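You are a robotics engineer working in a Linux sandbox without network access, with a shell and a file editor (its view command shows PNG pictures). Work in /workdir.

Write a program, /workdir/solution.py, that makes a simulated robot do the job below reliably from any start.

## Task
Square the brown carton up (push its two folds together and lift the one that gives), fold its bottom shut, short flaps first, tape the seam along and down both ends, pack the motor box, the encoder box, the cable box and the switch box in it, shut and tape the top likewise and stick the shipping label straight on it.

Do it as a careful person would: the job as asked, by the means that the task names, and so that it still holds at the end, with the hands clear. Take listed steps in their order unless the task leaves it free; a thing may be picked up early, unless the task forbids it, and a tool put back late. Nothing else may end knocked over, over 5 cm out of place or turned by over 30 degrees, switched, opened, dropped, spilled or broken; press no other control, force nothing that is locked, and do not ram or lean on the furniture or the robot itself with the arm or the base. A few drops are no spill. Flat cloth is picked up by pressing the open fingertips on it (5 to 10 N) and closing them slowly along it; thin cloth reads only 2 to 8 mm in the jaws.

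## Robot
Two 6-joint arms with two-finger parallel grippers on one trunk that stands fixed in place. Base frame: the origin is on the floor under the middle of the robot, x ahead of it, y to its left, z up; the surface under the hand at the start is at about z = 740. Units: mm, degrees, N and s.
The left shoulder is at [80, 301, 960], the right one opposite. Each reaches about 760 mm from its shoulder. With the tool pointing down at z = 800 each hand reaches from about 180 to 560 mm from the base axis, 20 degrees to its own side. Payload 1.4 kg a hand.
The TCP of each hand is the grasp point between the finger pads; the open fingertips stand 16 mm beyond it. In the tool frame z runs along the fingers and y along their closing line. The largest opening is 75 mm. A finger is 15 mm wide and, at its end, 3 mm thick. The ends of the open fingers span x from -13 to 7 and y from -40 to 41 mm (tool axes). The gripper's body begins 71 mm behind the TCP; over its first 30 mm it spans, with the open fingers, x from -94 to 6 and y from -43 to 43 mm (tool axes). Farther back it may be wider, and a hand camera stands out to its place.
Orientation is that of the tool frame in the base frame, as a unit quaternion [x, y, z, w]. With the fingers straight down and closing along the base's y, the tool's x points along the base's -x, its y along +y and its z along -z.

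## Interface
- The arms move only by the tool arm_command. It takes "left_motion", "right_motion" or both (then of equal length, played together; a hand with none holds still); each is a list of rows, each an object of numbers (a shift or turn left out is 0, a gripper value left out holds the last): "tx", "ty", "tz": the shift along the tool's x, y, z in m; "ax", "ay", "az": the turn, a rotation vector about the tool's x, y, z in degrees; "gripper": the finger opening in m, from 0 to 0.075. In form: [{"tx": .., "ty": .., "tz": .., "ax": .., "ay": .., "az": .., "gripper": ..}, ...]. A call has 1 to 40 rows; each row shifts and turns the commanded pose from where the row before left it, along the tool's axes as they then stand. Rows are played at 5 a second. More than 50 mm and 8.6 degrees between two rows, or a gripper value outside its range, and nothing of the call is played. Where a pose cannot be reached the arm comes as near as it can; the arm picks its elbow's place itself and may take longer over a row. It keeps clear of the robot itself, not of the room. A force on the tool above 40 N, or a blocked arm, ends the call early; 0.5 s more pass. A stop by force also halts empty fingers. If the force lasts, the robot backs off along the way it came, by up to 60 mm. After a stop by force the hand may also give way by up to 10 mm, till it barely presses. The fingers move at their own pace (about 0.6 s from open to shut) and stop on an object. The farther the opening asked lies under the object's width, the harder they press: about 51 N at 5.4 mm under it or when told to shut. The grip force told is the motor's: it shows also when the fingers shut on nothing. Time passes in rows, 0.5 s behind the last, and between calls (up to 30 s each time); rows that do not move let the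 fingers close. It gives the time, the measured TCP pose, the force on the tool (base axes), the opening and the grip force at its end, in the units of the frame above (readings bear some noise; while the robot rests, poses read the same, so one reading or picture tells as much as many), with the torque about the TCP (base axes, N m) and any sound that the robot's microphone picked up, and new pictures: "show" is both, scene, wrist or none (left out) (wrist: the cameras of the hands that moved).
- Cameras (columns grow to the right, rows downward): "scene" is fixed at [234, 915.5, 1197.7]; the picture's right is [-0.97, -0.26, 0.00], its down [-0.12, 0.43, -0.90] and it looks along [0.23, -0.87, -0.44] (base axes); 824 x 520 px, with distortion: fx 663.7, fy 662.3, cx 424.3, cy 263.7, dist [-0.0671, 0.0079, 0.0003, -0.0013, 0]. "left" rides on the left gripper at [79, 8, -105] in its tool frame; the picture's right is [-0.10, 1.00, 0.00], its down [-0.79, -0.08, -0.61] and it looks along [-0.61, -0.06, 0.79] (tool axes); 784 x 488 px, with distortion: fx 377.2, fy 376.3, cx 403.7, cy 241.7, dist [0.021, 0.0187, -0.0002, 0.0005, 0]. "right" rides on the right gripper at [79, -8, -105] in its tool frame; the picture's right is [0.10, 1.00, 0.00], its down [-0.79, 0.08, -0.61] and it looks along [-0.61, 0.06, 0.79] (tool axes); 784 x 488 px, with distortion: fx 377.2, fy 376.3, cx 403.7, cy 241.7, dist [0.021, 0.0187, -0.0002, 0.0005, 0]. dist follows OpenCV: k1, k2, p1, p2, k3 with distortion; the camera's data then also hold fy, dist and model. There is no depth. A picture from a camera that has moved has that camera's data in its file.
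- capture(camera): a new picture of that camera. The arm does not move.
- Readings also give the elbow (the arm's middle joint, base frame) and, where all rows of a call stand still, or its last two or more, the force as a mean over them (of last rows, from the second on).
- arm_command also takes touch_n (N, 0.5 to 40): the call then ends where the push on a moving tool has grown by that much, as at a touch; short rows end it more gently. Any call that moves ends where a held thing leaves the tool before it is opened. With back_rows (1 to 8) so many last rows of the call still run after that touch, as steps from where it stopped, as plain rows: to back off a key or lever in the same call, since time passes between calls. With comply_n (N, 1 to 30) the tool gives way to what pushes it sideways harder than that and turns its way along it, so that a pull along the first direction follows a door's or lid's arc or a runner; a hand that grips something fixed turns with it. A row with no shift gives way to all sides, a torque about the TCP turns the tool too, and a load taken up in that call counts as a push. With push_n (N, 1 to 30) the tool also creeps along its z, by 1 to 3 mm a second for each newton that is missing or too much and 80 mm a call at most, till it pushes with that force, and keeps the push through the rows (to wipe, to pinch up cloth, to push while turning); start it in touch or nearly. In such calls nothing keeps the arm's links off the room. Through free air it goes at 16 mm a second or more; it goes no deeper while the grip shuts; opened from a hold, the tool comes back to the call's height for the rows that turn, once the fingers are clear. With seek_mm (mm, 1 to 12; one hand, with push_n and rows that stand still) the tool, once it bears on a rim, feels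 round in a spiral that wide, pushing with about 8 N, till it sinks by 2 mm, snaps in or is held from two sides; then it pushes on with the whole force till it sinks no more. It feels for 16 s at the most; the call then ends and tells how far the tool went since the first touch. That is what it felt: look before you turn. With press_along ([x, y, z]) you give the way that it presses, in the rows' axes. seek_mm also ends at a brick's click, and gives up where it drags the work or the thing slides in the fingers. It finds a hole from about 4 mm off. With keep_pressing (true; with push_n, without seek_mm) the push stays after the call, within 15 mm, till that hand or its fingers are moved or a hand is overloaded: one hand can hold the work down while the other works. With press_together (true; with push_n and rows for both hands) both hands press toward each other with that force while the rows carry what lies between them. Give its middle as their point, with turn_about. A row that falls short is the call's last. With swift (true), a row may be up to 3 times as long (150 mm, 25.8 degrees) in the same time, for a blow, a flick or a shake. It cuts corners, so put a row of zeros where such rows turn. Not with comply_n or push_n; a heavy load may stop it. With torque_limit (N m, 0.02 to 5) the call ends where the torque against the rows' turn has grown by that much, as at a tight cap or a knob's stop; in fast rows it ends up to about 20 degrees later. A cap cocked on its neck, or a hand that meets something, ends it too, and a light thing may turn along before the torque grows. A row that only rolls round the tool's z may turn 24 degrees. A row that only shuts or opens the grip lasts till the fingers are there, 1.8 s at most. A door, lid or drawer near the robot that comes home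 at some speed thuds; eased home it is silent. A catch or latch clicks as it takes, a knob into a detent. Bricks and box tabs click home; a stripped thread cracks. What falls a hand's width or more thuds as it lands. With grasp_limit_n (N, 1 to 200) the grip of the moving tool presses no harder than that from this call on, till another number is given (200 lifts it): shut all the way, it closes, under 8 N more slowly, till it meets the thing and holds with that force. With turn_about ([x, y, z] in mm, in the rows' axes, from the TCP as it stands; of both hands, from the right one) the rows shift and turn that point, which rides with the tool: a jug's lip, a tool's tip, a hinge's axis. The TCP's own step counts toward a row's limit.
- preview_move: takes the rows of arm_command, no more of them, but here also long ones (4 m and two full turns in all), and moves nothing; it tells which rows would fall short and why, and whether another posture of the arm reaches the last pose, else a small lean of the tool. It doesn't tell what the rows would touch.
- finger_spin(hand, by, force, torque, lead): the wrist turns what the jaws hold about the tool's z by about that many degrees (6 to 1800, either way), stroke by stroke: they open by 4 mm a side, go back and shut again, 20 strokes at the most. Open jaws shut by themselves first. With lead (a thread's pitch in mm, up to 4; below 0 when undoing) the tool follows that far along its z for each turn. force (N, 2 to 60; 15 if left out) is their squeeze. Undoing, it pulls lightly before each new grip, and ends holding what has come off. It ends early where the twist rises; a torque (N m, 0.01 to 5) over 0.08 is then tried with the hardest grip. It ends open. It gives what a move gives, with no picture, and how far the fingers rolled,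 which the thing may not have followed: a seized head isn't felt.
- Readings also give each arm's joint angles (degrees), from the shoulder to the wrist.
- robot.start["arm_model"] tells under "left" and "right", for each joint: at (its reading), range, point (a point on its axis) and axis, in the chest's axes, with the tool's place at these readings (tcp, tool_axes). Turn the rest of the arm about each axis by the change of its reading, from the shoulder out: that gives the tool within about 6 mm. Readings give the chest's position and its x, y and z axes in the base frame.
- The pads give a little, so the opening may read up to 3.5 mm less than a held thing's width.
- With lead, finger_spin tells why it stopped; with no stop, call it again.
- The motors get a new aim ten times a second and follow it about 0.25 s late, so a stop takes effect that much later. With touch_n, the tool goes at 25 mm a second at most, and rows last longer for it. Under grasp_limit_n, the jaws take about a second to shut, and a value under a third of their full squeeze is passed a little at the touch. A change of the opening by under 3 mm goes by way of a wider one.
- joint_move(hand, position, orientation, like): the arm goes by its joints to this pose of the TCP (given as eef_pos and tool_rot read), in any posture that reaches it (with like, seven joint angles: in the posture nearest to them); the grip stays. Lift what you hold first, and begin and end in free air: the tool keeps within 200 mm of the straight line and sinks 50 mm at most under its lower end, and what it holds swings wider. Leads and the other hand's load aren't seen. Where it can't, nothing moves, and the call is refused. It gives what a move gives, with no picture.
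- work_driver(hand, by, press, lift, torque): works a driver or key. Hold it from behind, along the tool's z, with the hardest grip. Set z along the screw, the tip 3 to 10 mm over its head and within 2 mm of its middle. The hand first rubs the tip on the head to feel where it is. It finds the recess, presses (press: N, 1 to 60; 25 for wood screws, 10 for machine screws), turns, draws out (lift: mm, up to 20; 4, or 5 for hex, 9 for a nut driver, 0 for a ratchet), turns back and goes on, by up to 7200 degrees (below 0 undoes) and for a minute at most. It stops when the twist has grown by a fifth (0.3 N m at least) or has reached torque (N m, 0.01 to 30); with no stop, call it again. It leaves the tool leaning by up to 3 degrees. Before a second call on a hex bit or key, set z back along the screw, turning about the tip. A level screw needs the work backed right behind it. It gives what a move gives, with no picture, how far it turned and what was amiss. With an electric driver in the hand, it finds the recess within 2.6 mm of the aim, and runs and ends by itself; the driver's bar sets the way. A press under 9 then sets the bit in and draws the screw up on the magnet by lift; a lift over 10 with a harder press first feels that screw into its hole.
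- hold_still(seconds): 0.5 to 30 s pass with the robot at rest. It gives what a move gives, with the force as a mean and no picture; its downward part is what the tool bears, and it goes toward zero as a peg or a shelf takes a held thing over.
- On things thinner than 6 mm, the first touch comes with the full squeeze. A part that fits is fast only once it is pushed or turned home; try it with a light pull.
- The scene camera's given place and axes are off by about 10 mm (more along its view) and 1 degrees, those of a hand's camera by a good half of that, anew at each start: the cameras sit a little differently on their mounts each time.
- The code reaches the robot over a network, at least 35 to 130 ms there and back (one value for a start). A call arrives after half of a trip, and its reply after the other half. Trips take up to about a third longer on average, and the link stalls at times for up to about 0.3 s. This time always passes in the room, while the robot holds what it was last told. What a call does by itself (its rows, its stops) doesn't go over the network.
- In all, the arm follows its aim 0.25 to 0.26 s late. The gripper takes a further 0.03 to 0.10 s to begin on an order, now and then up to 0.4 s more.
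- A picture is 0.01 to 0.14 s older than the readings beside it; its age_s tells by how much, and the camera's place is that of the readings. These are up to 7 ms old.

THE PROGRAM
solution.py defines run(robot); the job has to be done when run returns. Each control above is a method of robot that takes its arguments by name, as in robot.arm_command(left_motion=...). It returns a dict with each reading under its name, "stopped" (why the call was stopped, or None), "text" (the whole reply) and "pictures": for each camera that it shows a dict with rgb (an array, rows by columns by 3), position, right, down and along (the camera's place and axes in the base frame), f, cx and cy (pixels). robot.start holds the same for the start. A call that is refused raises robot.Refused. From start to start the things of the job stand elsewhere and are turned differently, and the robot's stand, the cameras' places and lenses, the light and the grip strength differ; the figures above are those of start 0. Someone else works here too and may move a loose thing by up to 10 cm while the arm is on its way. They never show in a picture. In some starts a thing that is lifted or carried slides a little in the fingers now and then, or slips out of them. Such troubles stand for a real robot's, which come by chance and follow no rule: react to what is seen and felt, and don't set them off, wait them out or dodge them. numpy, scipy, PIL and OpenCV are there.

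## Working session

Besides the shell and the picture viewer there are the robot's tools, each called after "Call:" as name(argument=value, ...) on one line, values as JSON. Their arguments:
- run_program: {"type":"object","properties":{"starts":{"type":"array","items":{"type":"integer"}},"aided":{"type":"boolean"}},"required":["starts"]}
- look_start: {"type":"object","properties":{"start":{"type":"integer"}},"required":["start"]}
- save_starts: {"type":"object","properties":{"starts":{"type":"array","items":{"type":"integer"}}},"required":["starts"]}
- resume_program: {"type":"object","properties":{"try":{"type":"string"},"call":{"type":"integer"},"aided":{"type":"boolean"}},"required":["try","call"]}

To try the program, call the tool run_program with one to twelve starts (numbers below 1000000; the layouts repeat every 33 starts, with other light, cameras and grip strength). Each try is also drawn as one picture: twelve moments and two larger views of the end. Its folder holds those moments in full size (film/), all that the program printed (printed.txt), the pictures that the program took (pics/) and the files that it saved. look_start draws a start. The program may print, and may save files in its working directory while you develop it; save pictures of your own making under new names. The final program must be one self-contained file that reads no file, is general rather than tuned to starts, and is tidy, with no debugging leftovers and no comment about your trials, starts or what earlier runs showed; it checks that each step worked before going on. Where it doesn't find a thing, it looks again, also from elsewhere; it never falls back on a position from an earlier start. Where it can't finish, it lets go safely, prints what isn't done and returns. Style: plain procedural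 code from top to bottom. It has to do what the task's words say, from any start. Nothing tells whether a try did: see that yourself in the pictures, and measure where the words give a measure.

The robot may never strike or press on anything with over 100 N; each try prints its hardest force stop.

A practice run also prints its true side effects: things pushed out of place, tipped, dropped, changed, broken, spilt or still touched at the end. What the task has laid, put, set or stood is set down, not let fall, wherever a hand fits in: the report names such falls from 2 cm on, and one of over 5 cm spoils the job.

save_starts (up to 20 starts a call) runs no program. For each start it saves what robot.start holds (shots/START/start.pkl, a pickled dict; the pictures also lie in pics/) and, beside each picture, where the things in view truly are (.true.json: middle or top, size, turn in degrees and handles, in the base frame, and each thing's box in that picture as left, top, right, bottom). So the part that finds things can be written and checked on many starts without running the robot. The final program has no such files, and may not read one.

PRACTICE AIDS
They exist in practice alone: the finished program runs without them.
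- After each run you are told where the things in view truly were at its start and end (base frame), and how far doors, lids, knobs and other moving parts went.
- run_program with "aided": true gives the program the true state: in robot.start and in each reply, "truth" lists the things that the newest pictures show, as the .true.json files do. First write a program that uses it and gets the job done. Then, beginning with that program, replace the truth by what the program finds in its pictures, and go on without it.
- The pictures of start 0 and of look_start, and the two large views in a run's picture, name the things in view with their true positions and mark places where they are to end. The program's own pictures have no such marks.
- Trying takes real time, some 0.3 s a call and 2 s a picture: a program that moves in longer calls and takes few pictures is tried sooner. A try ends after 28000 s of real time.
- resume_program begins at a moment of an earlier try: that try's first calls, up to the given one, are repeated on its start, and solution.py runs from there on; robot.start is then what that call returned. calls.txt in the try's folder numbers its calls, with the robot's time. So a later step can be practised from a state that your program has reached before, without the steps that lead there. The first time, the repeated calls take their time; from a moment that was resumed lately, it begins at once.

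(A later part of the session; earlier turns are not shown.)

```bash
cd /workdir && ls && wc -l src/*.py && cat tools/build.sh && ls runs | tail -8
```

```text
__pycache__
cal4.pkl
exp
pics
runs
shots
solution.py
src
start0
tools
   237 src/boxes.py
   292 src/carton.py
   132 src/dev.py
   253 src/find.py
   202 src/job.py
    81 src/label.py
   452 src/motion.py
   169 src/tape.py
   378 src/vision.py
  2196 total
#!/bin/bash
# build.sh [extra files]  -> dev build ; build.sh final -> production build
cd /workdir; S="src/motion.py src/vision.py src/find.py src/carton.py src/tape.py src/boxes.py src/label.py src/job.py"
if [ "$1" = final ]; then cat $S | grep -vE '^\s*dev(_[a-z]+)?\(' > solution.py; else cat $S src/dev.py "$@" > solution.py; fi; python3 -m py_compile solution.py
089_start4
090_start0
090_start6
091_start0
091_start6
092_start23
092_start6
093_start23
```

```bash
cd /workdir && cat src/motion.py
```

```text
from contextlib import suppress

import cv2
import numpy as np
from scipy.spatial.transform import Rotation

# ---------------------------------------------------------------- geometry

X, Y, Z = np.eye(3)
DOWN = np.diag([-1.0, 1.0, -1.0])
TABLE = 740.0
SIDES = ("left", "right")
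SIGN = {"left": 1.0, "right": -1.0}
OTHER = {"left": "right", "right": "left"}


class Failed(Exception):
    """A step of the job did not work."""


class OutOfReach(Failed):
    """The robot cut a move short to keep clear of itself."""


def require(condition, trouble):
    if not condition:
        raise Failed(trouble)


def vec(*values):
    return np.array(values, float)


def unit(v):
    return v / np.linalg.norm(v)


def from_rotvec(degrees):
    return cv2.Rodrigues(np.radians(degrees))[0]


def turn(axis, degrees):
    return from_rotvec(axis * degrees)


def rotvec(R):
    return np.degrees(Rotation.from_matrix(R).as_rotvec())


def cross(a, b):
    return vec(a[1] * b[2] - a[2] * b[1], a[2] * b[0] - a[0] * b[2], a[0] * b[1] - a[1] * b[0])


def heading(degrees):
    return vec(np.cos(np.radians(degrees)), np.sin(np.radians(degrees)), 0)


def bearing(v):
    return np.degrees(np.arctan2(v[1], v[0]))


def wrap(degrees, period=360.0):
    return (degrees + period / 2) % period - period / 2


def tool(along, camera_side):
    """Tool orientation with the fingers along one direction and the camera toward another."""
    z = unit(np.asarray(along, float))
    x = unit(camera_side - z * np.dot(camera_side, z))
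    return np.column_stack([x, cross(z, x), z])


def leaning(azimuth, tilt, roll=0):
    """Tool orientation with the fingers tilted from straight down toward an azimuth, the camera under them."""
    return turn(Z, azimuth) @ turn(Y, -tilt) @ DOWN @ turn(Z, roll)


def shifted(pose, shift):
    return pose[0] + shift, pose[1]


def at(point, R, local=(0, 0, 13)):
    """The tool pose that puts a point given in the tool frame on a point of the room."""
    return np.asarray(point, float) - R @ np.asarray(local, float), R


# ---------------------------------------------------------------- arm model

SHOULDER = {"left": vec(60, 300, 960), "right": vec(60, -300, 960)}
UPPER_ARM, FOREARM, FOREARM_BEND, WRIST_LINK, HAND, TCP_OFFSET = 264.0, 252.2, 13.75, 74.0, 166.3, 44.0
FINGERTIP = vec(0, 0, 13)
JOINT_LOW = vec(-148, -88, 16, -88, -88, -118)
JOINT_HIGH = vec(148, 118, 175, 88, 88, 118)
JOINT_STIFFNESS = vec(80, 80, 80, 10, 10, 10)  # N m per radian
JOINT_SAG = vec(0, 0.11, 0.05, 0.55, 0.55, 0)  # degrees per N m that the motors do not read
# An arm's errors: the zeros of its joints, the place of its shoulder, its sag, and its camera's place and turn.
ZEROS, SEAT, SAG, CAMERA_PLACE, CAMERA_TURN = slice(0, 6), slice(6, 9), 9, slice(10, 13), slice(13, 16)

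state = {}


def shoulder_of(side):
    return SHOULDER[side] + state["errors"][side][SEAT]


def unread(q, errors):
    """How much farther the joints have turned than their motors read."""
    upper, fore, slope, yaw = np.radians((q[1], q[1] + q[2] - FOREARM_BEND, q[1] + q[2] + q[3], q[4]))
    wrist = (0.8 + 0.63 * np.cos(yaw)) * np.sin(slope)
    elbow = wrist + 4.45 * np.sin(fore)
    weight = vec(0, elbow + 7.25 * np.sin(upper), elbow, wrist, 0.63 * np.cos(slope) * np.sin(yaw), 0)
    return errors[ZEROS] + (1 + errors[SAG]) * JOINT_SAG * weight


def joints_for(side, p, R):
    """Azimuth, shoulder, elbow, pitch, yaw and roll for a tool pose; the elbow goes under its limit out of reach."""
    w = p - HAND * R[:, 2] - TCP_OFFSET * R[:, 0] - shoulder_of(side)
    azimuth = bearing(w)
    out, across, z = heading(azimuth), heading(azimuth + 90), R[:, 2]
    slope = (np.arctan2(z @ out, z[2]) + np.pi / 4) % (2 * np.pi) - np.pi / 4
    x0 = cross(across, np.sin(slope) * out + np.cos(slope) * Z)
    roll = np.arctan2(R[:, 0] @ cross(z, x0), R[:, 0] @ x0)
    a = w @ out - 20 - WRIST_LINK * np.sin(slope)
    b = w[2] - WRIST_LINK * np.cos(slope)
    c = (a * a + b * b - UPPER_ARM ** 2 - FOREARM ** 2) / (2 * UPPER_ARM * FOREARM)
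    bend = np.arccos(np.clip(c, -1, 1))
    shoulder = np.degrees(np.arctan2(a, b) - np.arctan2(FOREARM * np.sin(bend), UPPER_ARM + FOREARM * np.cos(bend)))
    elbow = np.degrees(bend) + FOREARM_BEND
    return vec(azimuth, shoulder, elbow - 100 * max(c - 1, 0), np.degrees(slope) - shoulder - elbow,
               np.degrees(np.arcsin(np.clip(z @ across, -1, 1))), np.degrees(roll))


def pose_for(side, q):
    def link(angle):
        return np.sin(np.radians(angle)) * heading(q[0]) + np.cos(np.radians(angle)) * Z

    slope = q[1] + q[2] + q[3]
    w = (shoulder_of(side) + 20 * heading(q[0]) + UPPER_ARM * link(q[1])
         + FOREARM * link(q[1] + q[2] - FOREARM_BEND) + WRIST_LINK * link(slope))
    R = turn(Z, q[0]) @ turn(Y, slope) @ turn(X, -q[4]) @ turn(Z, q[5])
    return w + HAND * R[:, 2] + TCP_OFFSET * R[:, 0], R


def margin(side, p, R):
    """Degrees that the tightest joint has left at a tool pose; negative out of reach."""
    q = joints_for(side, p, R) - state["errors"][side][ZEROS]
    return min((q - JOINT_LOW).min(), (JOINT_HIGH - q).min())


def give(side, q, push, local):
    """How far the joints give, in degrees, when a point of the tool pushes with a force."""
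    places = [p + R @ local for p, R in (pose_for(side, q + step) for step in np.r_[np.zeros((1, 6)), 0.01 * np.eye(6)])]
    torques = (np.array(places[1:]) - places[0]) @ push / 1000 / np.radians(0.01)
    return np.degrees(torques / JOINT_STIFFNESS)


def pressing(side, pose, push, local=FINGERTIP):
    """The pose to ask of the soft arm so that it stands at this pose while a point of the tool pushes with a force."""
    check_reach(side, [pose])
    q = joints_for(side, *pose)
    return pose_for(side, q + give(side, q, push, local))


# ---------------------------------------------------------------- motion

def read_pose(side):
    r = state["reading"]
    return np.array(r[side + "_eef_pos"], float), Rotation.from_quat(r[side + "_tool_rot"]).as_matrix()


def read_joints(side):
    a, s = state["reading"][side + "_joint angles"], SIGN[side]
    return vec(-s * a[0], a[1], a[3], a[4], s * (a[5] - 90), -s * a[6])


def measured(side):
    """Where the tool truly is: the motors' readings, corrected by the calibration."""
    q = read_joints(side)
    return pose_for(side, q + unread(q, state["errors"][side]))


def resync(side):
    state["aim"][side], state["sent"][side] = measured(side), read_pose(side)


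def opening(side):
    return state["reading"][side + "_gripper_width"]


def force(side):
    r = state["reading"]
    return np.array(r.get(side + "_mean force", r[side + "_wrist_force"]), float)


def aim(side):
    return state["aim"][side]


def camera_axes(shot):
    return np.column_stack([shot["right"], shot["down"], shot["along"]])


def begin(robot):
    state.update(robot=robot, reading=robot.start, aim={}, sent={}, room={}, mount={}, load=dict.fromkeys(SIDES),
                 errors={side: np.zeros(16) for side in SIDES}, carried={side: [] for side in SIDES},
                 greys={side: [] for side in SIDES}, heard="", size={}, box=None, packed=[], jumbled=False, jammed=False,
                 gun_held=False, gun_touched=False)
    for side in SIDES:
        resync(side)
        (p, R), shot = pose_for(side, read_joints(side)), robot.start["pictures"][side]
        state["mount"][side] = R.T @ (shot["position"] - p), R.T @ camera_axes(shot)


def between(a, b, t):
    return a[0] + t * (b[0] - a[0]), a[1] @ from_rotvec(t * rotvec(a[1].T @ b[1]))


def check_reach(side, poses):
    for p, R in poses:
        require(margin(side, p, R) > -6, f"the {side} hand cannot reach {np.round(p)}")


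def command_for(side, pose):
    """What to ask of the motors for a true tool pose, given the load in the hand and the calibration."""
    q, errors = joints_for(side, *pose), state["errors"][side]
    if state["load"][side]:
        q = q + give(side, q, *state["load"][side])
    return shifted(pose_for(side, np.clip(q - unread(q, errors), JOINT_LOW, JOINT_HIGH)), -errors[SEAT])


def step_between(a, b):
    return np.r_[a[1].T @ (b[0] - a[0]) / 1000, rotvec(a[1].T @ b[1])]


def order(control, **arguments):
    """Work a control of the robot; returns why it fell short, or None."""
    try:
        reply = state["reading"] = control(**arguments)
    except state["robot"].Refused as why:
        return Failed(f"a move was refused: {why}")
    state["heard"] += reply.get("heard") or ""
    if reply["stopped"]:
        return Failed(f"a move was stopped: {reply['stopped']}")
    return OutOfReach("an arm could not go where it was sent") if "out of reach" in reply["text"] else None


def play(paths, grips=None, grip_at=0.0, **options):
    """Play one pose per row for each hand in paths."""
    for side, path in paths.items():
        check_reach(side, path)
    rows = {side: [] for side in paths}
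    for poses in zip(*paths.values()):
        legs = {side: (state["sent"][side], command_for(side, pose)) for side, pose in zip(paths, poses)}
        steps = [step_between(*leg) for leg in legs.values()]
        parts = 1 + int(max(max(np.linalg.norm(s[:3]) / 0.0495, np.linalg.norm(s[3:]) / 8.5) for s in steps))
        for (side, (a, b)), pose in zip(legs.items(), poses):
            for k in range(parts):
                step = step_between(between(a, b, k / parts), between(a, b, (k + 1) / parts))
                rows[side].append(dict(zip(("tx", "ty", "tz", "ax", "ay", "az"), map(float, step))))
            state["aim"][side], state["sent"][side] = pose, b
    for side, width in (grips or {}).items():
        rows[side][int(grip_at * len(rows[side]))]["gripper"] = float(np.clip(width, 0, 75)) / 1000
    for first in range(0, len(rows[side]), 40):
        motions = {side + "_motion": rows[side][first:first + 40] for side in rows}
        trouble = order(state["robot"].arm_command, **motions, **options)
        if trouble:
            for side in paths:
                resync(side)
            raise trouble


def move(speed=200, spin=39, grips=None, **arguments):
    """Move hands in straight lines through their waypoints, in step; speed in mm/s, spin in degrees/s."""
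    ways = {side: arguments.pop(side) for side in SIDES if side in arguments}
    ways = {side: [aim(side)] + (way if isinstance(way, list) else [way]) for side, way in ways.items()}
    paths = {side: [] for side in ways}
    for k in range(1, max(map(len, ways.values()))):
        legs = {side: (way[min(k - 1, len(way) - 1)], way[min(k, len(way) - 1)]) for side, way in ways.items()}
        seconds = max(max(np.linalg.norm(b[0] - a[0]) / speed, np.linalg.norm(rotvec(a[1].T @ b[1])) / spin)
                      for a, b in legs.values())
        count = max(1, int(np.ceil(seconds * 5)))
        for side, (a, b) in legs.items():
            paths[side] += [between(a, b, (i + 1) / count) for i in range(count)]
    play(paths, grips, **arguments)


def grip(rows=1, **widths):
    options = {key: widths.pop(key) for key in list(widths) if key not in SIDES}
    play({side: [aim(side)] * rows for side in widths}, widths, **options)


def both(poses):
    """Waypoints for move, from a list of poses by hand."""
    return {side: [pose[side] for pose in poses] for side in poses[0]}


def wait(seconds):
    order(state["robot"].hold_still, seconds=seconds)


def tip(side, local=FINGERTIP):
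    p, R = measured(side)
    return p + R @ local


def picture(camera):
    return state["robot"].capture(camera=camera)["pictures"][camera]


# ---------------------------------------------------------------- free paths
# Arms, hands and what they carry are sets of balls (x, y, z, radius); the things in the room are upright blocks.

FINGER_BALLS = [(-4, 0, 6, 10), (-3, 3, -12, 11), (-26, 3, -14, 11), (-4, 6, -32, 13), (-26, 6, -32, 13), (-46, 6, -34, 12),
                (-6, 8, -54, 15), (-36, 8, -54, 15), (-64, 8, -55, 14)]
HAND_BALLS = ([(x, y, -86, 21) for x in (-10, -44, -78) for y in (-27, 0, 27)] + [(-44, 0, z, 33) for z in (-120, -150, -180)]
              + [(84, 0, -112, 28), (50, 0, -120, 11), (20, 0, -127, 11)])
REST = {"left": (vec(290, 330, 1040), leaning(-25, 25)), "right": (vec(290, -330, 1040), leaning(25, 25))}
FIXTURES = {"table": (vec(500, 0, 0), 0, 600, 900, TABLE), "platform": (vec(0, 0, 0), 0, 156, 430, 890),
            **{side + " shoulder": (SHOULDER[side], 0, 46, 46, 1000) for side in SIDES}}


def body(side, joints, widths):
    """The balls of one arm for each row of joint angles and finger openings."""
    a = np.radians(joints)
    slope = a[:, 1] + a[:, 2] + a[:, 3]

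    def link(angle):
        return np.column_stack([np.sin(angle) * np.cos(a[:, 0]), np.sin(angle) * np.sin(a[:, 0]), np.cos(angle)])

    shoulder = shoulder_of(side) + 20 * link(np.full(len(a), np.pi / 2))
    elbow = shoulder + UPPER_ARM * link(a[:, 1])
    bend = elbow + FOREARM * link(a[:, 1] + a[:, 2] - np.radians(FOREARM_BEND))
    wrist = bend + WRIST_LINK * link(slope)
    links = ([shoulder + t * (elbow - shoulder) for t in (0.5, 0.75, 1)]
             + [bend - back * link(a[:, 1] + a[:, 2]) for back in range(0, 246, 35)]
             + [(bend + wrist) / 2] + [wrist + out * link(slope - np.pi / 2) for out in (0, 25, 50, 72)])
    R = (Rotation.from_euler("ZYX", np.column_stack([a[:, 0], slope, -a[:, 4]])) * Rotation.from_rotvec(a[:, 5:] * Z)).as_matrix()
    hand = np.array([(x, s * y, z, r) for x, y, z, r in FINGER_BALLS for s in (1, -1)] + HAND_BALLS + state["carried"][side], float)
    spread = np.r_[np.tile((0.5, -0.5), len(FINGER_BALLS)), np.zeros(len(hand) - 2 * len(FINGER_BALLS))]
    local = hand[:, :3] + vec(TCP_OFFSET, 0, HAND) + np.outer(widths, spread)[..., None] * Y
    placed = wrist[:, None] + local @ R.transpose(0, 2, 1)
    return np.concatenate([placed, np.stack(links, 1)], 1), np.r_[hand[:, 3], [38] * 12, [33] * 4]


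def gaps_to(blocks, points, radii):
    """For each row of balls, how far it stays from each block (middle, yaw, half length, half width, top)."""
    gaps = []
    for middle, yaw, half_length, half_width, top in blocks:
        d = points - middle
        over = np.stack([abs(d @ heading(yaw)) - half_length, abs(d @ heading(yaw + 90)) - half_width, points[..., 2] - top])
        gaps.append((np.linalg.norm(np.maximum(over, 0), axis=0) + np.minimum(over.max(0), 0) - radii).min(1))
    return np.column_stack(gaps)


def room_gaps(points, radii, ignore=()):
    return gaps_to([block for name, block in {**FIXTURES, **state["room"]}.items() if name not in ignore], points, radii)


def fits(side, poses, width, ignore=(), gap=-2.0):
    """Whether a hand reaches all these poses without touching anything but the things named."""
    if any(margin(side, *pose) < 2 for pose in poses):
        return False
    joints = np.array([joints_for(side, *pose) for pose in poses])
    return room_gaps(*body(side, joints, np.full(len(poses), width)), ignore).min() > gap


def gaps_along(joints, widths, moving):
    bodies = {side: body(side, joints[side], widths[side]) for side in SIDES}
    (a, ra), (b, rb) = bodies.values()
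    squares = (a * a).sum(2)[:, :, None] + (b * b).sum(2)[:, None] - 2 * a @ b.transpose(0, 2, 1)
    between_arms = (np.sqrt(np.maximum(squares, 0)) - ra[:, None] - rb).min((1, 2))
    return np.column_stack([between_arms] + [room_gaps(*bodies[side]) for side in moving])


def free_path(ends, widths, moving, clearance=24.0):
    """Joint angles from start to goal for both arms, bent by a random search till they clear the room and each other."""
    t = np.linspace(0, 1, 41)
    waves = np.sin(np.pi * np.outer(t, (1, 2, 3)))

    def path(bends):
        joints = {side: a + np.outer(t, b - a) for side, (a, b) in ends.items()}
        for side, bend in zip(moving, bends):
            low, high = JOINT_LOW + state["errors"][side][ZEROS] + 1, JOINT_HIGH + state["errors"][side][ZEROS] - 1
            joints[side] = np.clip(joints[side] + waves @ bend, np.minimum(low, joints[side]), np.maximum(high, joints[side]))
        return joints

    bends = np.zeros((len(moving), 3, 6))
    gaps = gaps_along(path(bends), widths, moving)
    needed = np.minimum(clearance, np.minimum(gaps[0] - 2 + 60 * t[:, None], gaps[-1] - 2 + 60 * (1 - t[:, None])))

    def judge(bends):
        joints = path(bends)
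        lack = np.maximum(needed - gaps_along(joints, widths, moving), 0)
        return lack.sum() + 0.03 * sum(np.linalg.norm(np.diff(joints[side], axis=0), axis=1).sum() for side in moving), lack.max()

    (best, lack), random, spare = judge(bends), np.random.default_rng(0), 0
    for _ in range(2500):
        if lack < 1 and spare <= 0:
            break
        trial = bends * random.choice((1, 1, 0.9)) + (random.normal(size=bends.shape) * random.choice((2, 6, 18))
                                                      * (random.random(bends.shape) < 0.3) / vec(1, 2, 3)[:, None])
        spare = 80 if lack >= 1 else spare - 1
        cost, trial_lack = judge(trial)
        if cost < best:
            bends, best, lack = trial, cost, trial_lack
    require(lack < clearance - 4, "no free path for the arms")
    return path(bends)


def swing(grips=None, **goals):
    """Move hands to their goals on a path that keeps clear of everything."""
    for side, goal in goals.items():
        check_reach(side, [goal])
    starts = {side: joints_for(side, *(aim(side) if side in goals else measured(side))) for side in SIDES}
    ends = {side: (starts[side], joints_for(side, *goals[side]) if side in goals else starts[side]) for side in SIDES}
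    widths = {side: (opening(side), (grips or {}).get(side, opening(side))) for side in SIDES}
    widths = {side: np.repeat((a, max(a, b), b), (12, 25, 4)) for side, (a, b) in widths.items()}
    joints = free_path(ends, widths, list(goals))
    ways = {side: [pose_for(side, q) for q in joints[side][1:-1]] + [goals[side]] for side in goals}
    paths, last = {side: [] for side in ways}, {side: aim(side) for side in ways}
    for k in range(40):
        steps = [step_between(last[side], way[min(k + 1, 39)]) for side, way in ways.items()]
        if k == 39 or any(np.linalg.norm(s[:3]) > 0.046 or np.linalg.norm(s[3:]) > 8 for s in steps):
            for side, way in ways.items():
                paths[side].append(way[k])
                last[side] = way[k]
    play(paths, grips, grip_at=0.35)


def rest(*sides):
    swing(**{side: REST[side] for side in sides or SIDES})


def settle(side):
    """After a stop the pose that the motors aim at is known only roughly; name it to them anew."""
    p, R = state["sent"][side]
    order(state["robot"].joint_move, hand=side, position=p.tolist(), orientation=Rotation.from_matrix(R).as_quat().tolist(),
          like=state["reading"][side + "_joint angles"])


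def get_clear():
    """Draw both hands back and up from whatever they may touch."""
    state["aim"] = {side: measured(side) for side in SIDES}
    for back, up in ((25, 10), (25, 45), (0, 60)):
        poses = {side: (p - back * (not state["carried"][side]) * R[:, 2] + up * Z, R) for side, (p, R) in state["aim"].items()}
        poses = {side: pose if pose[0][2] < 1080 and margin(side, *pose) > 0 else aim(side) for side, pose in poses.items()}
        with suppress(Failed):
            move(speed=120, **poses)
    for side in SIDES:
        with suppress(Failed):
            rest(side)
            settle(side)
```

```bash
cd /workdir && cat src/find.py src/boxes.py
```

```text
# ---------------------------------------------------------------- calibration and survey

FLAT_CARTON = [np.array([(u, v, z) for u, z in ((-206, 0), (-206, 7), (-35, 11), (35, 0), (204.5, 5), (203, 11))
                         for v in (-135.5, 135.5)])]
GUN_RED = [disc(133, 25.5, 36, (54,)), block((-60, 68), (-11, 11), (12, 46))]
LABEL_ON_FEEDER = [block((-38, 38), (-57, 57), (75,))]
BOARD_LEAN = np.radians(27)
BOARD_DRAWINGS = [np.array([(a, b * np.sin(BOARD_LEAN), b * np.cos(BOARD_LEAN)) for a, b in outline]) for outline in (
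    ((54, 13), (54, 79), (147, 79), (147, 13)), ((-149, 36), (-149, 64), (-117, 86), (-55, 64), (-55, 36), (-87, 14)))]
BOX_SIZE = {"motor box": (100, 55, 40), "encoder box": (75, 50, 35), "cable box": (85, 52, 28), "switch box": (70, 45, 30)}
# Joint angles of the right arm, mirrored for the left one, that show the table from many sides.
SURVEY = [(-15, -8, 91, 78, 5, -14), (12, 20, 62, 70, 0, 0), (56, -25, 105, 75, -13, -103), (-13, 17, 102, 74, 48, -102),
          (59, -39, 158, 21, -26, -101), (-2, -40, 150, 42, 31, -95), (27, 39, 70, 76, 14, -71), (-27, 1, 127, 69, 44, -30),
          (21, -6, 120, 55, 19, -5), (16, 30, 88, 64, 34, 59), (13, -37, 155, 23, 33, 99), (70, -40, 142, 46, -28, 102),
          (-42, 3, 98, 69, 28, -69)]
MIRROR = {"left": vec(-1, 1, 1, 1, -1, -1), "right": np.ones(6)}
ERROR_SPREADS = np.r_[0.6, 0.8, 0.8, 2.5, 2.5, 2.5, 2.5, 2.5, 2.5, 0.3, 7, 7, 7, 0.6, 0.6, 0.6]
FINGER_ENDS = np.array([(6.8, -40.2, 16), (6.8, 40.2, 16)])


def finger_ends(views):
    """The pixels at which one hand's views show the ends of its open fingers."""
    dark = (np.mean([view["masks"]["dark"] for view in views], axis=0) > 0.6).astype(np.uint8)
    patches, ends = cv2.connectedComponents(cv2.morphologyEx(dark, cv2.MORPH_OPEN, np.ones((3, 3), np.uint8)))[1], []
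    for x, y in project(views[0], state["mount"][views[0]["side"]], FINGER_ENDS).astype(int):
        near = patches[y - 70:y + 70, x - 75:x + 75]
        rows, columns = np.nonzero(near == 1 + np.bincount(near[-1], minlength=2)[1:].argmax())
        ends.append((x - 75 + columns[rows < rows[0] + 4].mean(), y - 70 + rows[0]))
    return np.array(ends)


def calibrate(views):
    """Fit both arms' errors to the outline of the flat carton in all views; returns its place, or None."""
    homes = {side: joints_for(side, vec(280, 300 * SIGN[side], 750), DOWN) for side in SIDES}
    own = {side: [view for view in views if view["side"] == side] for side in SIDES}
    ends = {side: finger_ends(own[side]) for side in SIDES}

    def errors_in(x):
        """The arms read true where they touch the table in front of their shoulders."""
        errors = {"left": x[3:19].copy(), "right": x[19:].copy()}
        for side, q in homes.items():
            errors[side][SEAT] -= pose_for(side, q + unread(q, errors[side]))[0] - pose_for(side, q)[0]
        return errors

    def unpack(x):
        errors = errors_in(x)
        return [(camera_pose(view, errors[view["side"]]), x[:3]) for view in views]

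    def finger_misses(x):
        return np.concatenate([project(own[side][0], mount_of(side, errors), FINGER_ENDS) - ends[side]
                               for side, errors in zip(SIDES, (x[3:19], x[19:]))]).ravel()

    place = search(views[::3], FLAT_CARTON, "card", around((400, 0), -90, 160, 80, (-30, 0, 30)), (32, 16, 8))[0]
    x, _, fitting = adjust([(view, FLAT_CARTON, "card") for view in views], np.r_[place, np.zeros(32)],
                           np.r_[50, 50, 20, ERROR_SPREADS, ERROR_SPREADS], unpack, (44, 40, 30, 20, 12, 8, 5), finger_misses)
    dev_fit("calibration", x, finger_misses(x), fitting, len(views))
    if fitting < 0.7:
        return None
    state["errors"] = errors_in(x)
    for side in SIDES:
        resync(side)
    for view in views:
        view["free"] = unhidden(view)
    return x[:3]


def lying_carton(angle):
    """The carton as a tube on its side, its short walls raised to an angle."""
    lean, height = 85 * np.cos(np.radians(angle)), 8 + 170 * np.sin(np.radians(angle))
    return [np.r_[block((-124 - lean, 124 - lean), (-135.5, 135.5), (0,)), block((lean - 124, lean + 124), (-135.5, 135.5), (height,))]]


def standing_carton(top, open_flaps):
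    height = top - TABLE
    flaps = [block((-120, 120), (v - 2, v + 2), (height, height + 82)) for v in (-87, 87)]
    return [block((-124, 124), (-89, 89), (0, height + 79 * (open_flaps == 4)))] + flaps * (open_flaps == 2)


INVERTED_TOP, UPRIGHT_TOP = 930.0, 848.0
OPENINGS = {"flat": 0, "barely open": 9, "a little open": 20, "half open": 40, "nearly square": 60, "a tube": 84}
STAGES = {**{stage: lying_carton(angle) if angle else FLAT_CARTON for stage, angle in OPENINGS.items()},
          "lying on its side": [block((-124, 124), (-136, 54), (0, 178))],
          **{f"{how} at the {end}": standing_carton(top, open_flaps) for end, top in (("bottom", INVERTED_TOP), ("top", UPRIGHT_TOP))
             for how, open_flaps in (("open", 4), ("half shut", 2), ("shut", 0))}}


def box_shape(size):
    return [block((-size[0] / 2, size[0] / 2), (-size[1] / 2, size[1] / 2), (0, size[2]))]


def box_in(views, name):
    """A box's place; it is noted whether it lies on its base or on its side."""
    length, width, height = BOX_SIZE[name]
    starts = starts_at([spot for spot in spots_of(views, BOX_COLOUR[name], height / 2) if spot[1] > -200], (0, 45, 90, 135))
    fitting, place = best_fit(views, box_shape(BOX_SIZE[name]), BOX_COLOUR[name], starts)
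    state["size"][name] = BOX_SIZE[name]
    if fitting < 0.7:
        on_side, other_place = best_fit(views, box_shape((length, height, width)), BOX_COLOUR[name], starts)
        if on_side > fitting + 0.2:
            fitting, place, state["size"][name] = on_side, other_place, (length, height, width)
    return place if fitting > 0.5 else None


def gun_in(views):
    spots = [spot for spot in spots_of(views, "gun red", 54, 1000, 7000) if spot[1] < -100]
    return locate(views, GUN_RED, "gun red", starts_at(spots, range(-30, 91, 30), (133, 25.5)), 0.45)


def label_in(views):
    return locate(views, LABEL_ON_FEEDER, "white", starts_at(spots_of(views, "white", 75, 1000, 12000), (-120, -90, -60)))


def board_in(views):
    spots = [spot for spot in spots_of(views, "card", 41, 1500, 9000) if spot[0] > 450]
    return locate(views, BOARD_DRAWINGS, "card", starts_at(spots, (-105, -90, -75), (100, 21)), 0.45, 8)


def ball_in(views):
    spots = starts_at(spots_of(views, "yellow", 37, 1000, 6000), (0,))
    ball = [np.concatenate([disc(0, 0, 33 * np.cos(a), (37 + 33 * np.sin(a),)) for a in np.radians((-30, 0, 30, 60, 89))])]
    return locate(views, ball, "yellow", spots, 0.3, 8)


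GRID = block(range(160, 900, 10), range(-700, 700, 10), (TABLE,))


def bare_table(views):
    """For each point of the grid, whether most views that face it show the bare table top there."""
    votes = 0
    for view in views:
        camera = camera_pose(view)
        pixels = (project(view, camera, GRID) / COARSE).astype(np.float32)
        facing = ((GRID - camera[0]) @ camera[1][:, 2] > 40) & (np.linalg.norm(GRID - camera[0], axis=1) < 2 * (camera[0][2] - TABLE))
        votes = votes + facing * cv2.remap(layer(view, "grey")[1], pixels[None], None, cv2.INTER_NEAREST)[0]
    return votes > 0


def is_table(spot):
    return state["table"][np.linalg.norm(GRID - spot, axis=1) < 50].mean() > 0.85


def note_box(name, middle, yaw):
    length, width, height = state["size"][name]
    state["room"][name] = (middle, yaw, length / 2, width / 2, TABLE + height)


def note_gun(handle, yaw):
    state["gun"], frame = (handle, yaw), turn(Z, yaw)
    if not state["gun_touched"]:
        state["gun_at_first"] = state["gun"]
    state["room"].update(roll=(handle + frame @ vec(133, 25, 0), yaw, 50, 50, TABLE + 58),
                         handle=(handle + frame @ vec(10, 0, 0), yaw, 72, 12, TABLE + 47),
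                         roller=(handle + frame @ vec(210, -18, 0), yaw, 38, 28, TABLE + 55))


def note_label(middle, yaw):
    state["label"], state["room"]["feeder"] = (middle, yaw), (middle + 14 * heading(yaw + 90), yaw, 60, 72, TABLE + 75)


def note_carton(stage, middle, yaw, seen=False):
    length, width, height = abs(np.concatenate(STAGES[stage])).max(0)
    state["room"]["carton"] = (middle, yaw, length, width, TABLE + height)
    state.update(stage=stage, carton=(middle, yaw), seen=seen)


def carton_views(sides=SIDES, azimuth=66, distance=455):
    middle, *_, top = state["room"]["carton"]
    target = middle + (top - TABLE) / 2 * Z
    elevation = np.interp(target[2], (750, 800, 870), (52, 44, 35))
    return look_from(**{side: view_pose(side, target, distance, -azimuth * SIGN[side], elevation, 25 * SIGN[side]) for side in sides})


def find_carton(*stages, sides=SIDES):
    """Look for the carton near where it was, and note which of these stages it shows; returns the views."""
    views = []
    for azimuth, distance in ((66, 455), (36, 505), (81, 505)):
        views += carton_views(sides, azimuth, distance)
        fits_found = []
        for stage in stages:
            fits_found.append((*best_fit(views, STAGES[stage], "card", around(*state["carton"], turns=(-20, 0, 20)), 5), stage))
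            if fits_found[-1][0] > 0.75:
                break
        fitting, place, stage = max(fits_found, key=lambda fit: fit[0])
        if fitting > 0.45:
            note_carton(stage, *on_table(place), seen=True)
            dev_carton(views)
            return views
    raise Failed("the carton is not " + " or ".join(stages))


def carton(*other_stages):
    """The carton's place; it is looked for unless it has been seen since it was last touched."""
    if not state["seen"]:
        find_carton(*dict.fromkeys((state["stage"], *other_stages)))
    return state["carton"]


def flaps_stand(views, end, how, folded):
    """Whether the views show the flaps that stand up at one stage and are folded at the next."""
    middle, yaw = state["carton"]
    share = max(coverage([view], STAGES[f"{how} at the {end}"], (*middle[:2], yaw), "card", STAGES[f"{folded} at the {end}"]) for view in views)
    dev_note('flaps', how, share)
    return share > 0.65


def find_box(name, near):
    targets = [near, vec(350, 330, TABLE), vec(600, 400, TABLE), vec(600, 120, TABLE), vec(260, 100, TABLE)]
    note_box(name, *on_table(find(name, "left", targets, 330, lambda views: box_in(views, name))))


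def find_gun(near):
    note_gun(*on_table(find("tape gun", "right", [near], 380, gun_in)))


def find_label(near):
    note_label(*on_table(find("label", "right", [near + 75 * Z], 260, label_in)))


def survey():
    """Look round with both hands, calibrate the arms and note where everything is."""
    state["room"] = {"things": (vec(500, 0, 0), 0, 600, 900, 830), "board": (vec(900, 0, 0), 0, 345, 320, 1010)}
    views, flat = [], None
    for tilt in (0, 8):
        for q in SURVEY:
            views += look_from(**{side: pose_for(side, (q - tilt * np.eye(6)[3]) * MIRROR[side]) for side in SIDES})
        flat = calibrate(views)
        if flat is not None:
            break
    require(flat is not None, "the flat carton is nowhere to be seen")
    note_carton("flat", *on_table(flat))
    for name in BOX_SIZE:
        place = box_in(views, name)
        if place is None:
            find_box(name, vec(450, 300, TABLE))
        else:
            note_box(name, *on_table(place))
    for place, note, look_again, near in ((gun_in(views), note_gun, find_gun, vec(430, -350, TABLE)),
                                          (label_in(views), note_label, find_label, vec(650, -350, TABLE))):
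        if place is None:
            look_again(near)
        else:
            note(*on_table(place))
    board, ball = board_in(views), ball_in(views)
    foot, yaw = on_table(find("instruction board", "right", [vec(700, 0, 800)], 450, board_in) if board is None else board)
    del state["room"]["things"], state["room"]["board"]
    for step in range(6):
        front = 44 * step * np.tan(BOARD_LEAN)
        state["room"]["board", step] = (foot + (193 + front) / 2 * heading(yaw + 90), yaw, 210, (193 - front) / 2, TABLE + 44 * (step + 1))
    if ball is not None:
        state["room"].update(dish=(on_table(ball)[0], 0, 60, 60, TABLE + 22), ball=(on_table(ball)[0], 0, 33, 33, TABLE + 70))
    state["table"] = bare_table(views) | (gaps_to(state["room"].values(), GRID[:, None], 0).min(1) < 25)


# ---------------------------------------------------------------- boxes
# A grasp is the tilt of the fingers and how far the box's middle lies beyond the TCP.
# The boxes go into two stacks at the right end, which leaves the left short flap room to be bent far in.

PACKING_GRASPS = [(28, -10), (20, 14)]
OTHER_GRASPS = [(tilt, 0) for tilt in (0, 15, 28, -14, -26)] + [(tilt, 16) for tilt in (28, 38, 46)]
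STACK_ALONG, STACK_ACROSS = 46, {"motor box": -34, "encoder box": 35, "cable box": -34, "switch box": 35}
FLOOR, HIGHEST_STACK = TABLE + 6, 88
HANDY = vec(400, 330, TABLE)


def box_pose(name, middle, azimuth, grasp, lift=0.0):
    tilt, beyond = grasp
    return middle - beyond * heading(azimuth) + (max(23, state["size"][name][2] - 14) + lift) * Z, leaning(azimuth, tilt)


def box_balls(name, middle, yaw):
    length, width, height = state["size"][name]
    return np.array([middle + a * (length / 2 - 14) * heading(yaw) + b * (width / 2 - 14) * heading(yaw + 90) + height / 2 * Z
                     for a in (-1, 0, 1) for b in (-1, 1)])


def box_gap(name, middle, yaw):
    """How far a box at this place would be from the other things."""
    return room_gaps(box_balls(name, middle, yaw)[None], 17, (name, "table")).min()


def in_the_way(name, middle, yaw, spare=0):
    return gaps_to(state["needed"], box_balls(name, middle, yaw)[None], 17).min() < spare


def can_grasp(name, middle, azimuth, grasp):
    return fits("left", [box_pose(name, middle, azimuth, grasp, lift) for lift in (0, 50)], state["size"][name][1] + 16, (name,))


def best_grasp(name, middle, yaw, grasps):
    """The first of the grasps that fits, with the way along the box in which the fingers lean; or None."""
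    for grasp in grasps:
        ways = [azimuth for azimuth in (yaw, yaw + 180) if can_grasp(name, middle, azimuth, grasp)]
        if ways:
            return max(ways, key=lambda azimuth: margin("left", *box_pose(name, middle, azimuth, grasp))), grasp
    return None


def look_from_above(name, pose):
    """Look at a box from just behind the pose that is to take it; returns its place if it is still about there."""
    middle, yaw = state["room"][name][:2]
    poses = [shifted(pose, up * Z - back * pose[1][:, 2]) for up, back in ((0, 85), (25, 60), (50, 25))]
    swing(left=next((pose for pose in poses if fits("left", [pose], 75, gap=10)), poses[-1]), grips={"left": 75})
    view = snapshot("left")
    place = locate([view], box_shape(state["size"][name]), BOX_COLOUR[name], around(middle, yaw, 20, 20), 0.45, 5)
    if place is None:
        find_box(name, middle)
    else:
        note_box(name, *on_table(place))
    now, turned = state["room"][name][0], wrap(state["room"][name][1] - yaw, 180)
    return (now, turned) if np.linalg.norm(now - middle) < 12 and abs(turned) < 10 else None


def pick_box(name, azimuth, grasp):
    """Take a box up; False if it has moved, so that the grasp has to be chosen anew."""
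    seen = look_from_above(name, box_pose(name, state["room"][name][0], azimuth, grasp))
    if seen is None:
        return False
    middle, azimuth, width = seen[0], azimuth + seen[1], state["size"][name][1]
    move(left=box_pose(name, middle, azimuth, grasp, 45), grips={"left": min(75, width + 24)})
    move(speed=90, left=box_pose(name, middle, azimuth, grasp))
    require(abs(measured("left")[0][2] - aim("left")[0][2]) < 13, f"the fingers came down on the {name}")
    grip(left=width - 8)
    dev('grasped')
    require(abs(opening("left") - width + 0.8) < 4, f"the fingers missed the {name}")
    p, R = aim("left")
    state["carried"]["left"] = [(*R.T @ (ball - p), 18) for ball in box_balls(name, middle, azimuth)]
    state["box"] = name, middle, azimuth, grasp
    del state["room"][name]
    move(speed=120, left=box_pose(name, middle, azimuth, grasp, 50))
    return True


def holds_box():
    return state["box"] is not None and opening("left") > state["size"][state["box"][0]][1] - 5


def let_go_of_box(name):
    require(holds_box(), f"the {name} slipped out of the fingers")
    state["carried"]["left"], state["box"] = [], None
    grip(left=state["size"][name][1] + 11)


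def set_box_down(name, middle, azimuth, grasp):
    swing(left=box_pose(name, middle, azimuth, grasp, 50))
    move(speed=90, left=box_pose(name, middle, azimuth, grasp, -2))
    let_go_of_box(name)
    note_box(name, middle, azimuth)
    move(speed=120, left=box_pose(name, middle, azimuth, grasp, 50))


def drag_pose(name, middle, roll, lift=0.0):
    return fingertips_on("left", middle + (state["size"][name][2] + lift) * Z, roll)


def drag_box(name, goal, roll):
    seen = look_from_above(name, drag_pose(name, state["room"][name][0], roll, 10))
    if seen is None:
        return
    middle, yaw = state["room"][name][:2]
    way = unit(goal - middle)

    def on_top(t, lift=0.0, push=0.0, pull=0.0):
        return pressing("left", drag_pose(name, middle + t * (goal - middle) - 11 * way, roll, lift), pull * way - push * Z)

    move(left=on_top(0, 35), grips={"left": 0})
    move(speed=60, left=[on_top(0, -6), on_top(0, 0, 7)])
    move(speed=80, left=[on_top(t, 0, 7, 3.5) for t in np.linspace(0.1, 1, 6)])
    dev('dragged')
    move(speed=120, left=[on_top(1), on_top(1, 35)])
    note_box(name, goal, yaw)
    find_box(name, goal)


def parking_place(name, grasp):
    """A free place out of the way where a box can be set down with this grasp and later be taken up for packing."""
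    spots = [vec(x, y, TABLE) for x in range(225, 620, 25) for y in range(200, 560, 25)]
    spots = [spot for spot in spots if is_table(spot) and np.linalg.norm(spot - state["room"][name][0]) > 40]
    for spot in sorted(spots, key=lambda spot: np.linalg.norm(spot - HANDY)):
        for way in (0, -30, 30, -60, 60, -90, 90):
            if (box_gap(name, spot, way) > 26 and not in_the_way(name, spot, way, 6) and can_grasp(name, spot, way, grasp)
                    and best_grasp(name, spot, way, PACKING_GRASPS)):
                return spot, way
    return None


def dragging_goal(name):
    """Where a box can be dragged to in a straight line, nearer to the left hand, and with which roll of the hand."""
    middle, yaw = state["room"][name][:2]
    goals = [middle + length * heading(way) for way in range(0, 360, 15) for length in range(40, 241, 25)]
    goals = [goal for goal in goals if np.linalg.norm(goal - HANDY) < np.linalg.norm(middle - HANDY) - 25]
    least = min(box_gap(name, middle, yaw) - 1, 10)
    for goal in sorted(goals, key=lambda goal: np.linalg.norm(goal - HANDY) + 0.5 * np.linalg.norm(goal - middle)):
        way = [middle + t * (goal - middle) for t in np.linspace(0, 1, 9)]
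        if box_gap(name, goal, yaw) > 20 and is_table(goal) and all(box_gap(name, place, yaw) > least for place in way):
            for roll in (0, 50, -50, 90, -90):
                if fits("left", [drag_pose(name, place, roll) for place in way], 0, (name,), 6):
                    return goal, roll
    return None


def bring_nearer(name):
    """Carry a box to a parking place, or else drag it on; False if neither is possible."""
    for grasp in OTHER_GRASPS:
        taking = best_grasp(name, *state["room"][name][:2], [grasp])
        parking = taking and parking_place(name, grasp)
        if parking:
            if pick_box(name, *taking):
                set_box_down(name, *parking, grasp)
            return True
    dragging = dragging_goal(name)
    if dragging:
        drag_box(name, *dragging)
    return bool(dragging)


def move_a_box(names):
    """Bring one of these boxes nearer, or else another one that may be in their way."""
    def distance(name):
        return np.linalg.norm(state["room"][name][0] - HANDY)

    others = [name for name in BOX_SIZE if name in state["room"] and name not in names]
    for name in sorted(names, key=distance) + sorted(others, key=lambda name: np.linalg.norm(state["room"][name][0] - state["room"][names[0]][0])):
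        if bring_nearer(name):
            return
    raise Failed(f"the {names[0]} is out of reach")


def feel_down(pose_at, height):
    """Lower the held box in steps till it stops following; returns the height above the carton's floor at which it rests."""
    lags = []
    for height in range(height, -25, -7):
        move(speed=60, left=pose_at(height))
        lags.append(measured("left")[0][2] - aim("left")[0][2])
        if lags[-1] > min(lags) + 9 or lags[-1] > 16:
            break
    move(left=pose_at(height + lags[-1] - 2))
    return height + lags[-1]


def lower_into_carton(name, grasp):
    """Lower the held box onto its stack, or else the other one; the hand passes the flaps' edges in the middle of the opening."""
    (middle, yaw), (u, v) = state["carton"], axes_of(state["carton"][1])

    def in_opening(height, tilt, aside=0.0):
        return middle + (4.5 + 1.68 * tilt) * u + aside * v + (height - TABLE) * Z, leaning(yaw, tilt)

    def slot(height):
        return box_pose(name, middle + STACK_ALONG * u + across * v, yaw, grasp, FLOOR + height - TABLE - 2)

    way_in = [shifted(in_opening(985, grasp[0] + 6), -16 * u), in_opening(910, grasp[0])]
    swing(left=way_in[0])
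    for across in STACK_ACROSS[name] * vec(1, -1):
        height = sum(state["size"][other][2] for other in state["packed"] if STACK_ACROSS[other] == across)
        lower_way = [way_in[1], in_opening(865, grasp[0], 0.6 * across), slot(85 if state["jumbled"] else height + 30)]
        move(speed=110, left=lower_way)
        if not state["jumbled"]:
            move(speed=60, left=slot(height))
        if state["jumbled"] or measured("left")[0][2] > aim("left")[0][2] + 15:
            state["jumbled"], height = True, feel_down(slot, 85)
        dev('in')
        if height + state["size"][name][2] < HIGHEST_STACK or across != STACK_ACROSS[name]:
            break
        state["jumbled"] = True
    let_go_of_box(name)
    state["packed"].append(name)
    move(speed=140, left=lower_way[::-1] + way_in[:1])


def lies_in_carton(name):
    """Look into the open carton for a box."""
    (middle, yaw), (u, v) = state["carton"], axes_of(state["carton"][1])
    for azimuth in (-60, 0):
        views = look_from(left=view_pose("left", middle + 30 * Z, 380, azimuth, 78))
        spots = [vec(*spot, TABLE) - middle for spot in spots_of(views, BOX_COLOUR[name], 35, 900)]
        if any(abs(spot @ u) < LONG / 2 - 10 and abs(spot @ v) < WIDE / 2 - 10 for spot in spots):
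            return True
    return False


def find_lost_boxes():
    """Look for boxes that have slipped out of the fingers; one that fell into the carton stays there."""
    for name in BOX_SIZE:
        if name not in state["room"] and name not in state["packed"]:
            if state["stage"] == "open at the top" and lies_in_carton(name):
                state["packed"].append(name)
                state["jumbled"] = True
            else:
                find_box(name, state["lost_at"])
```

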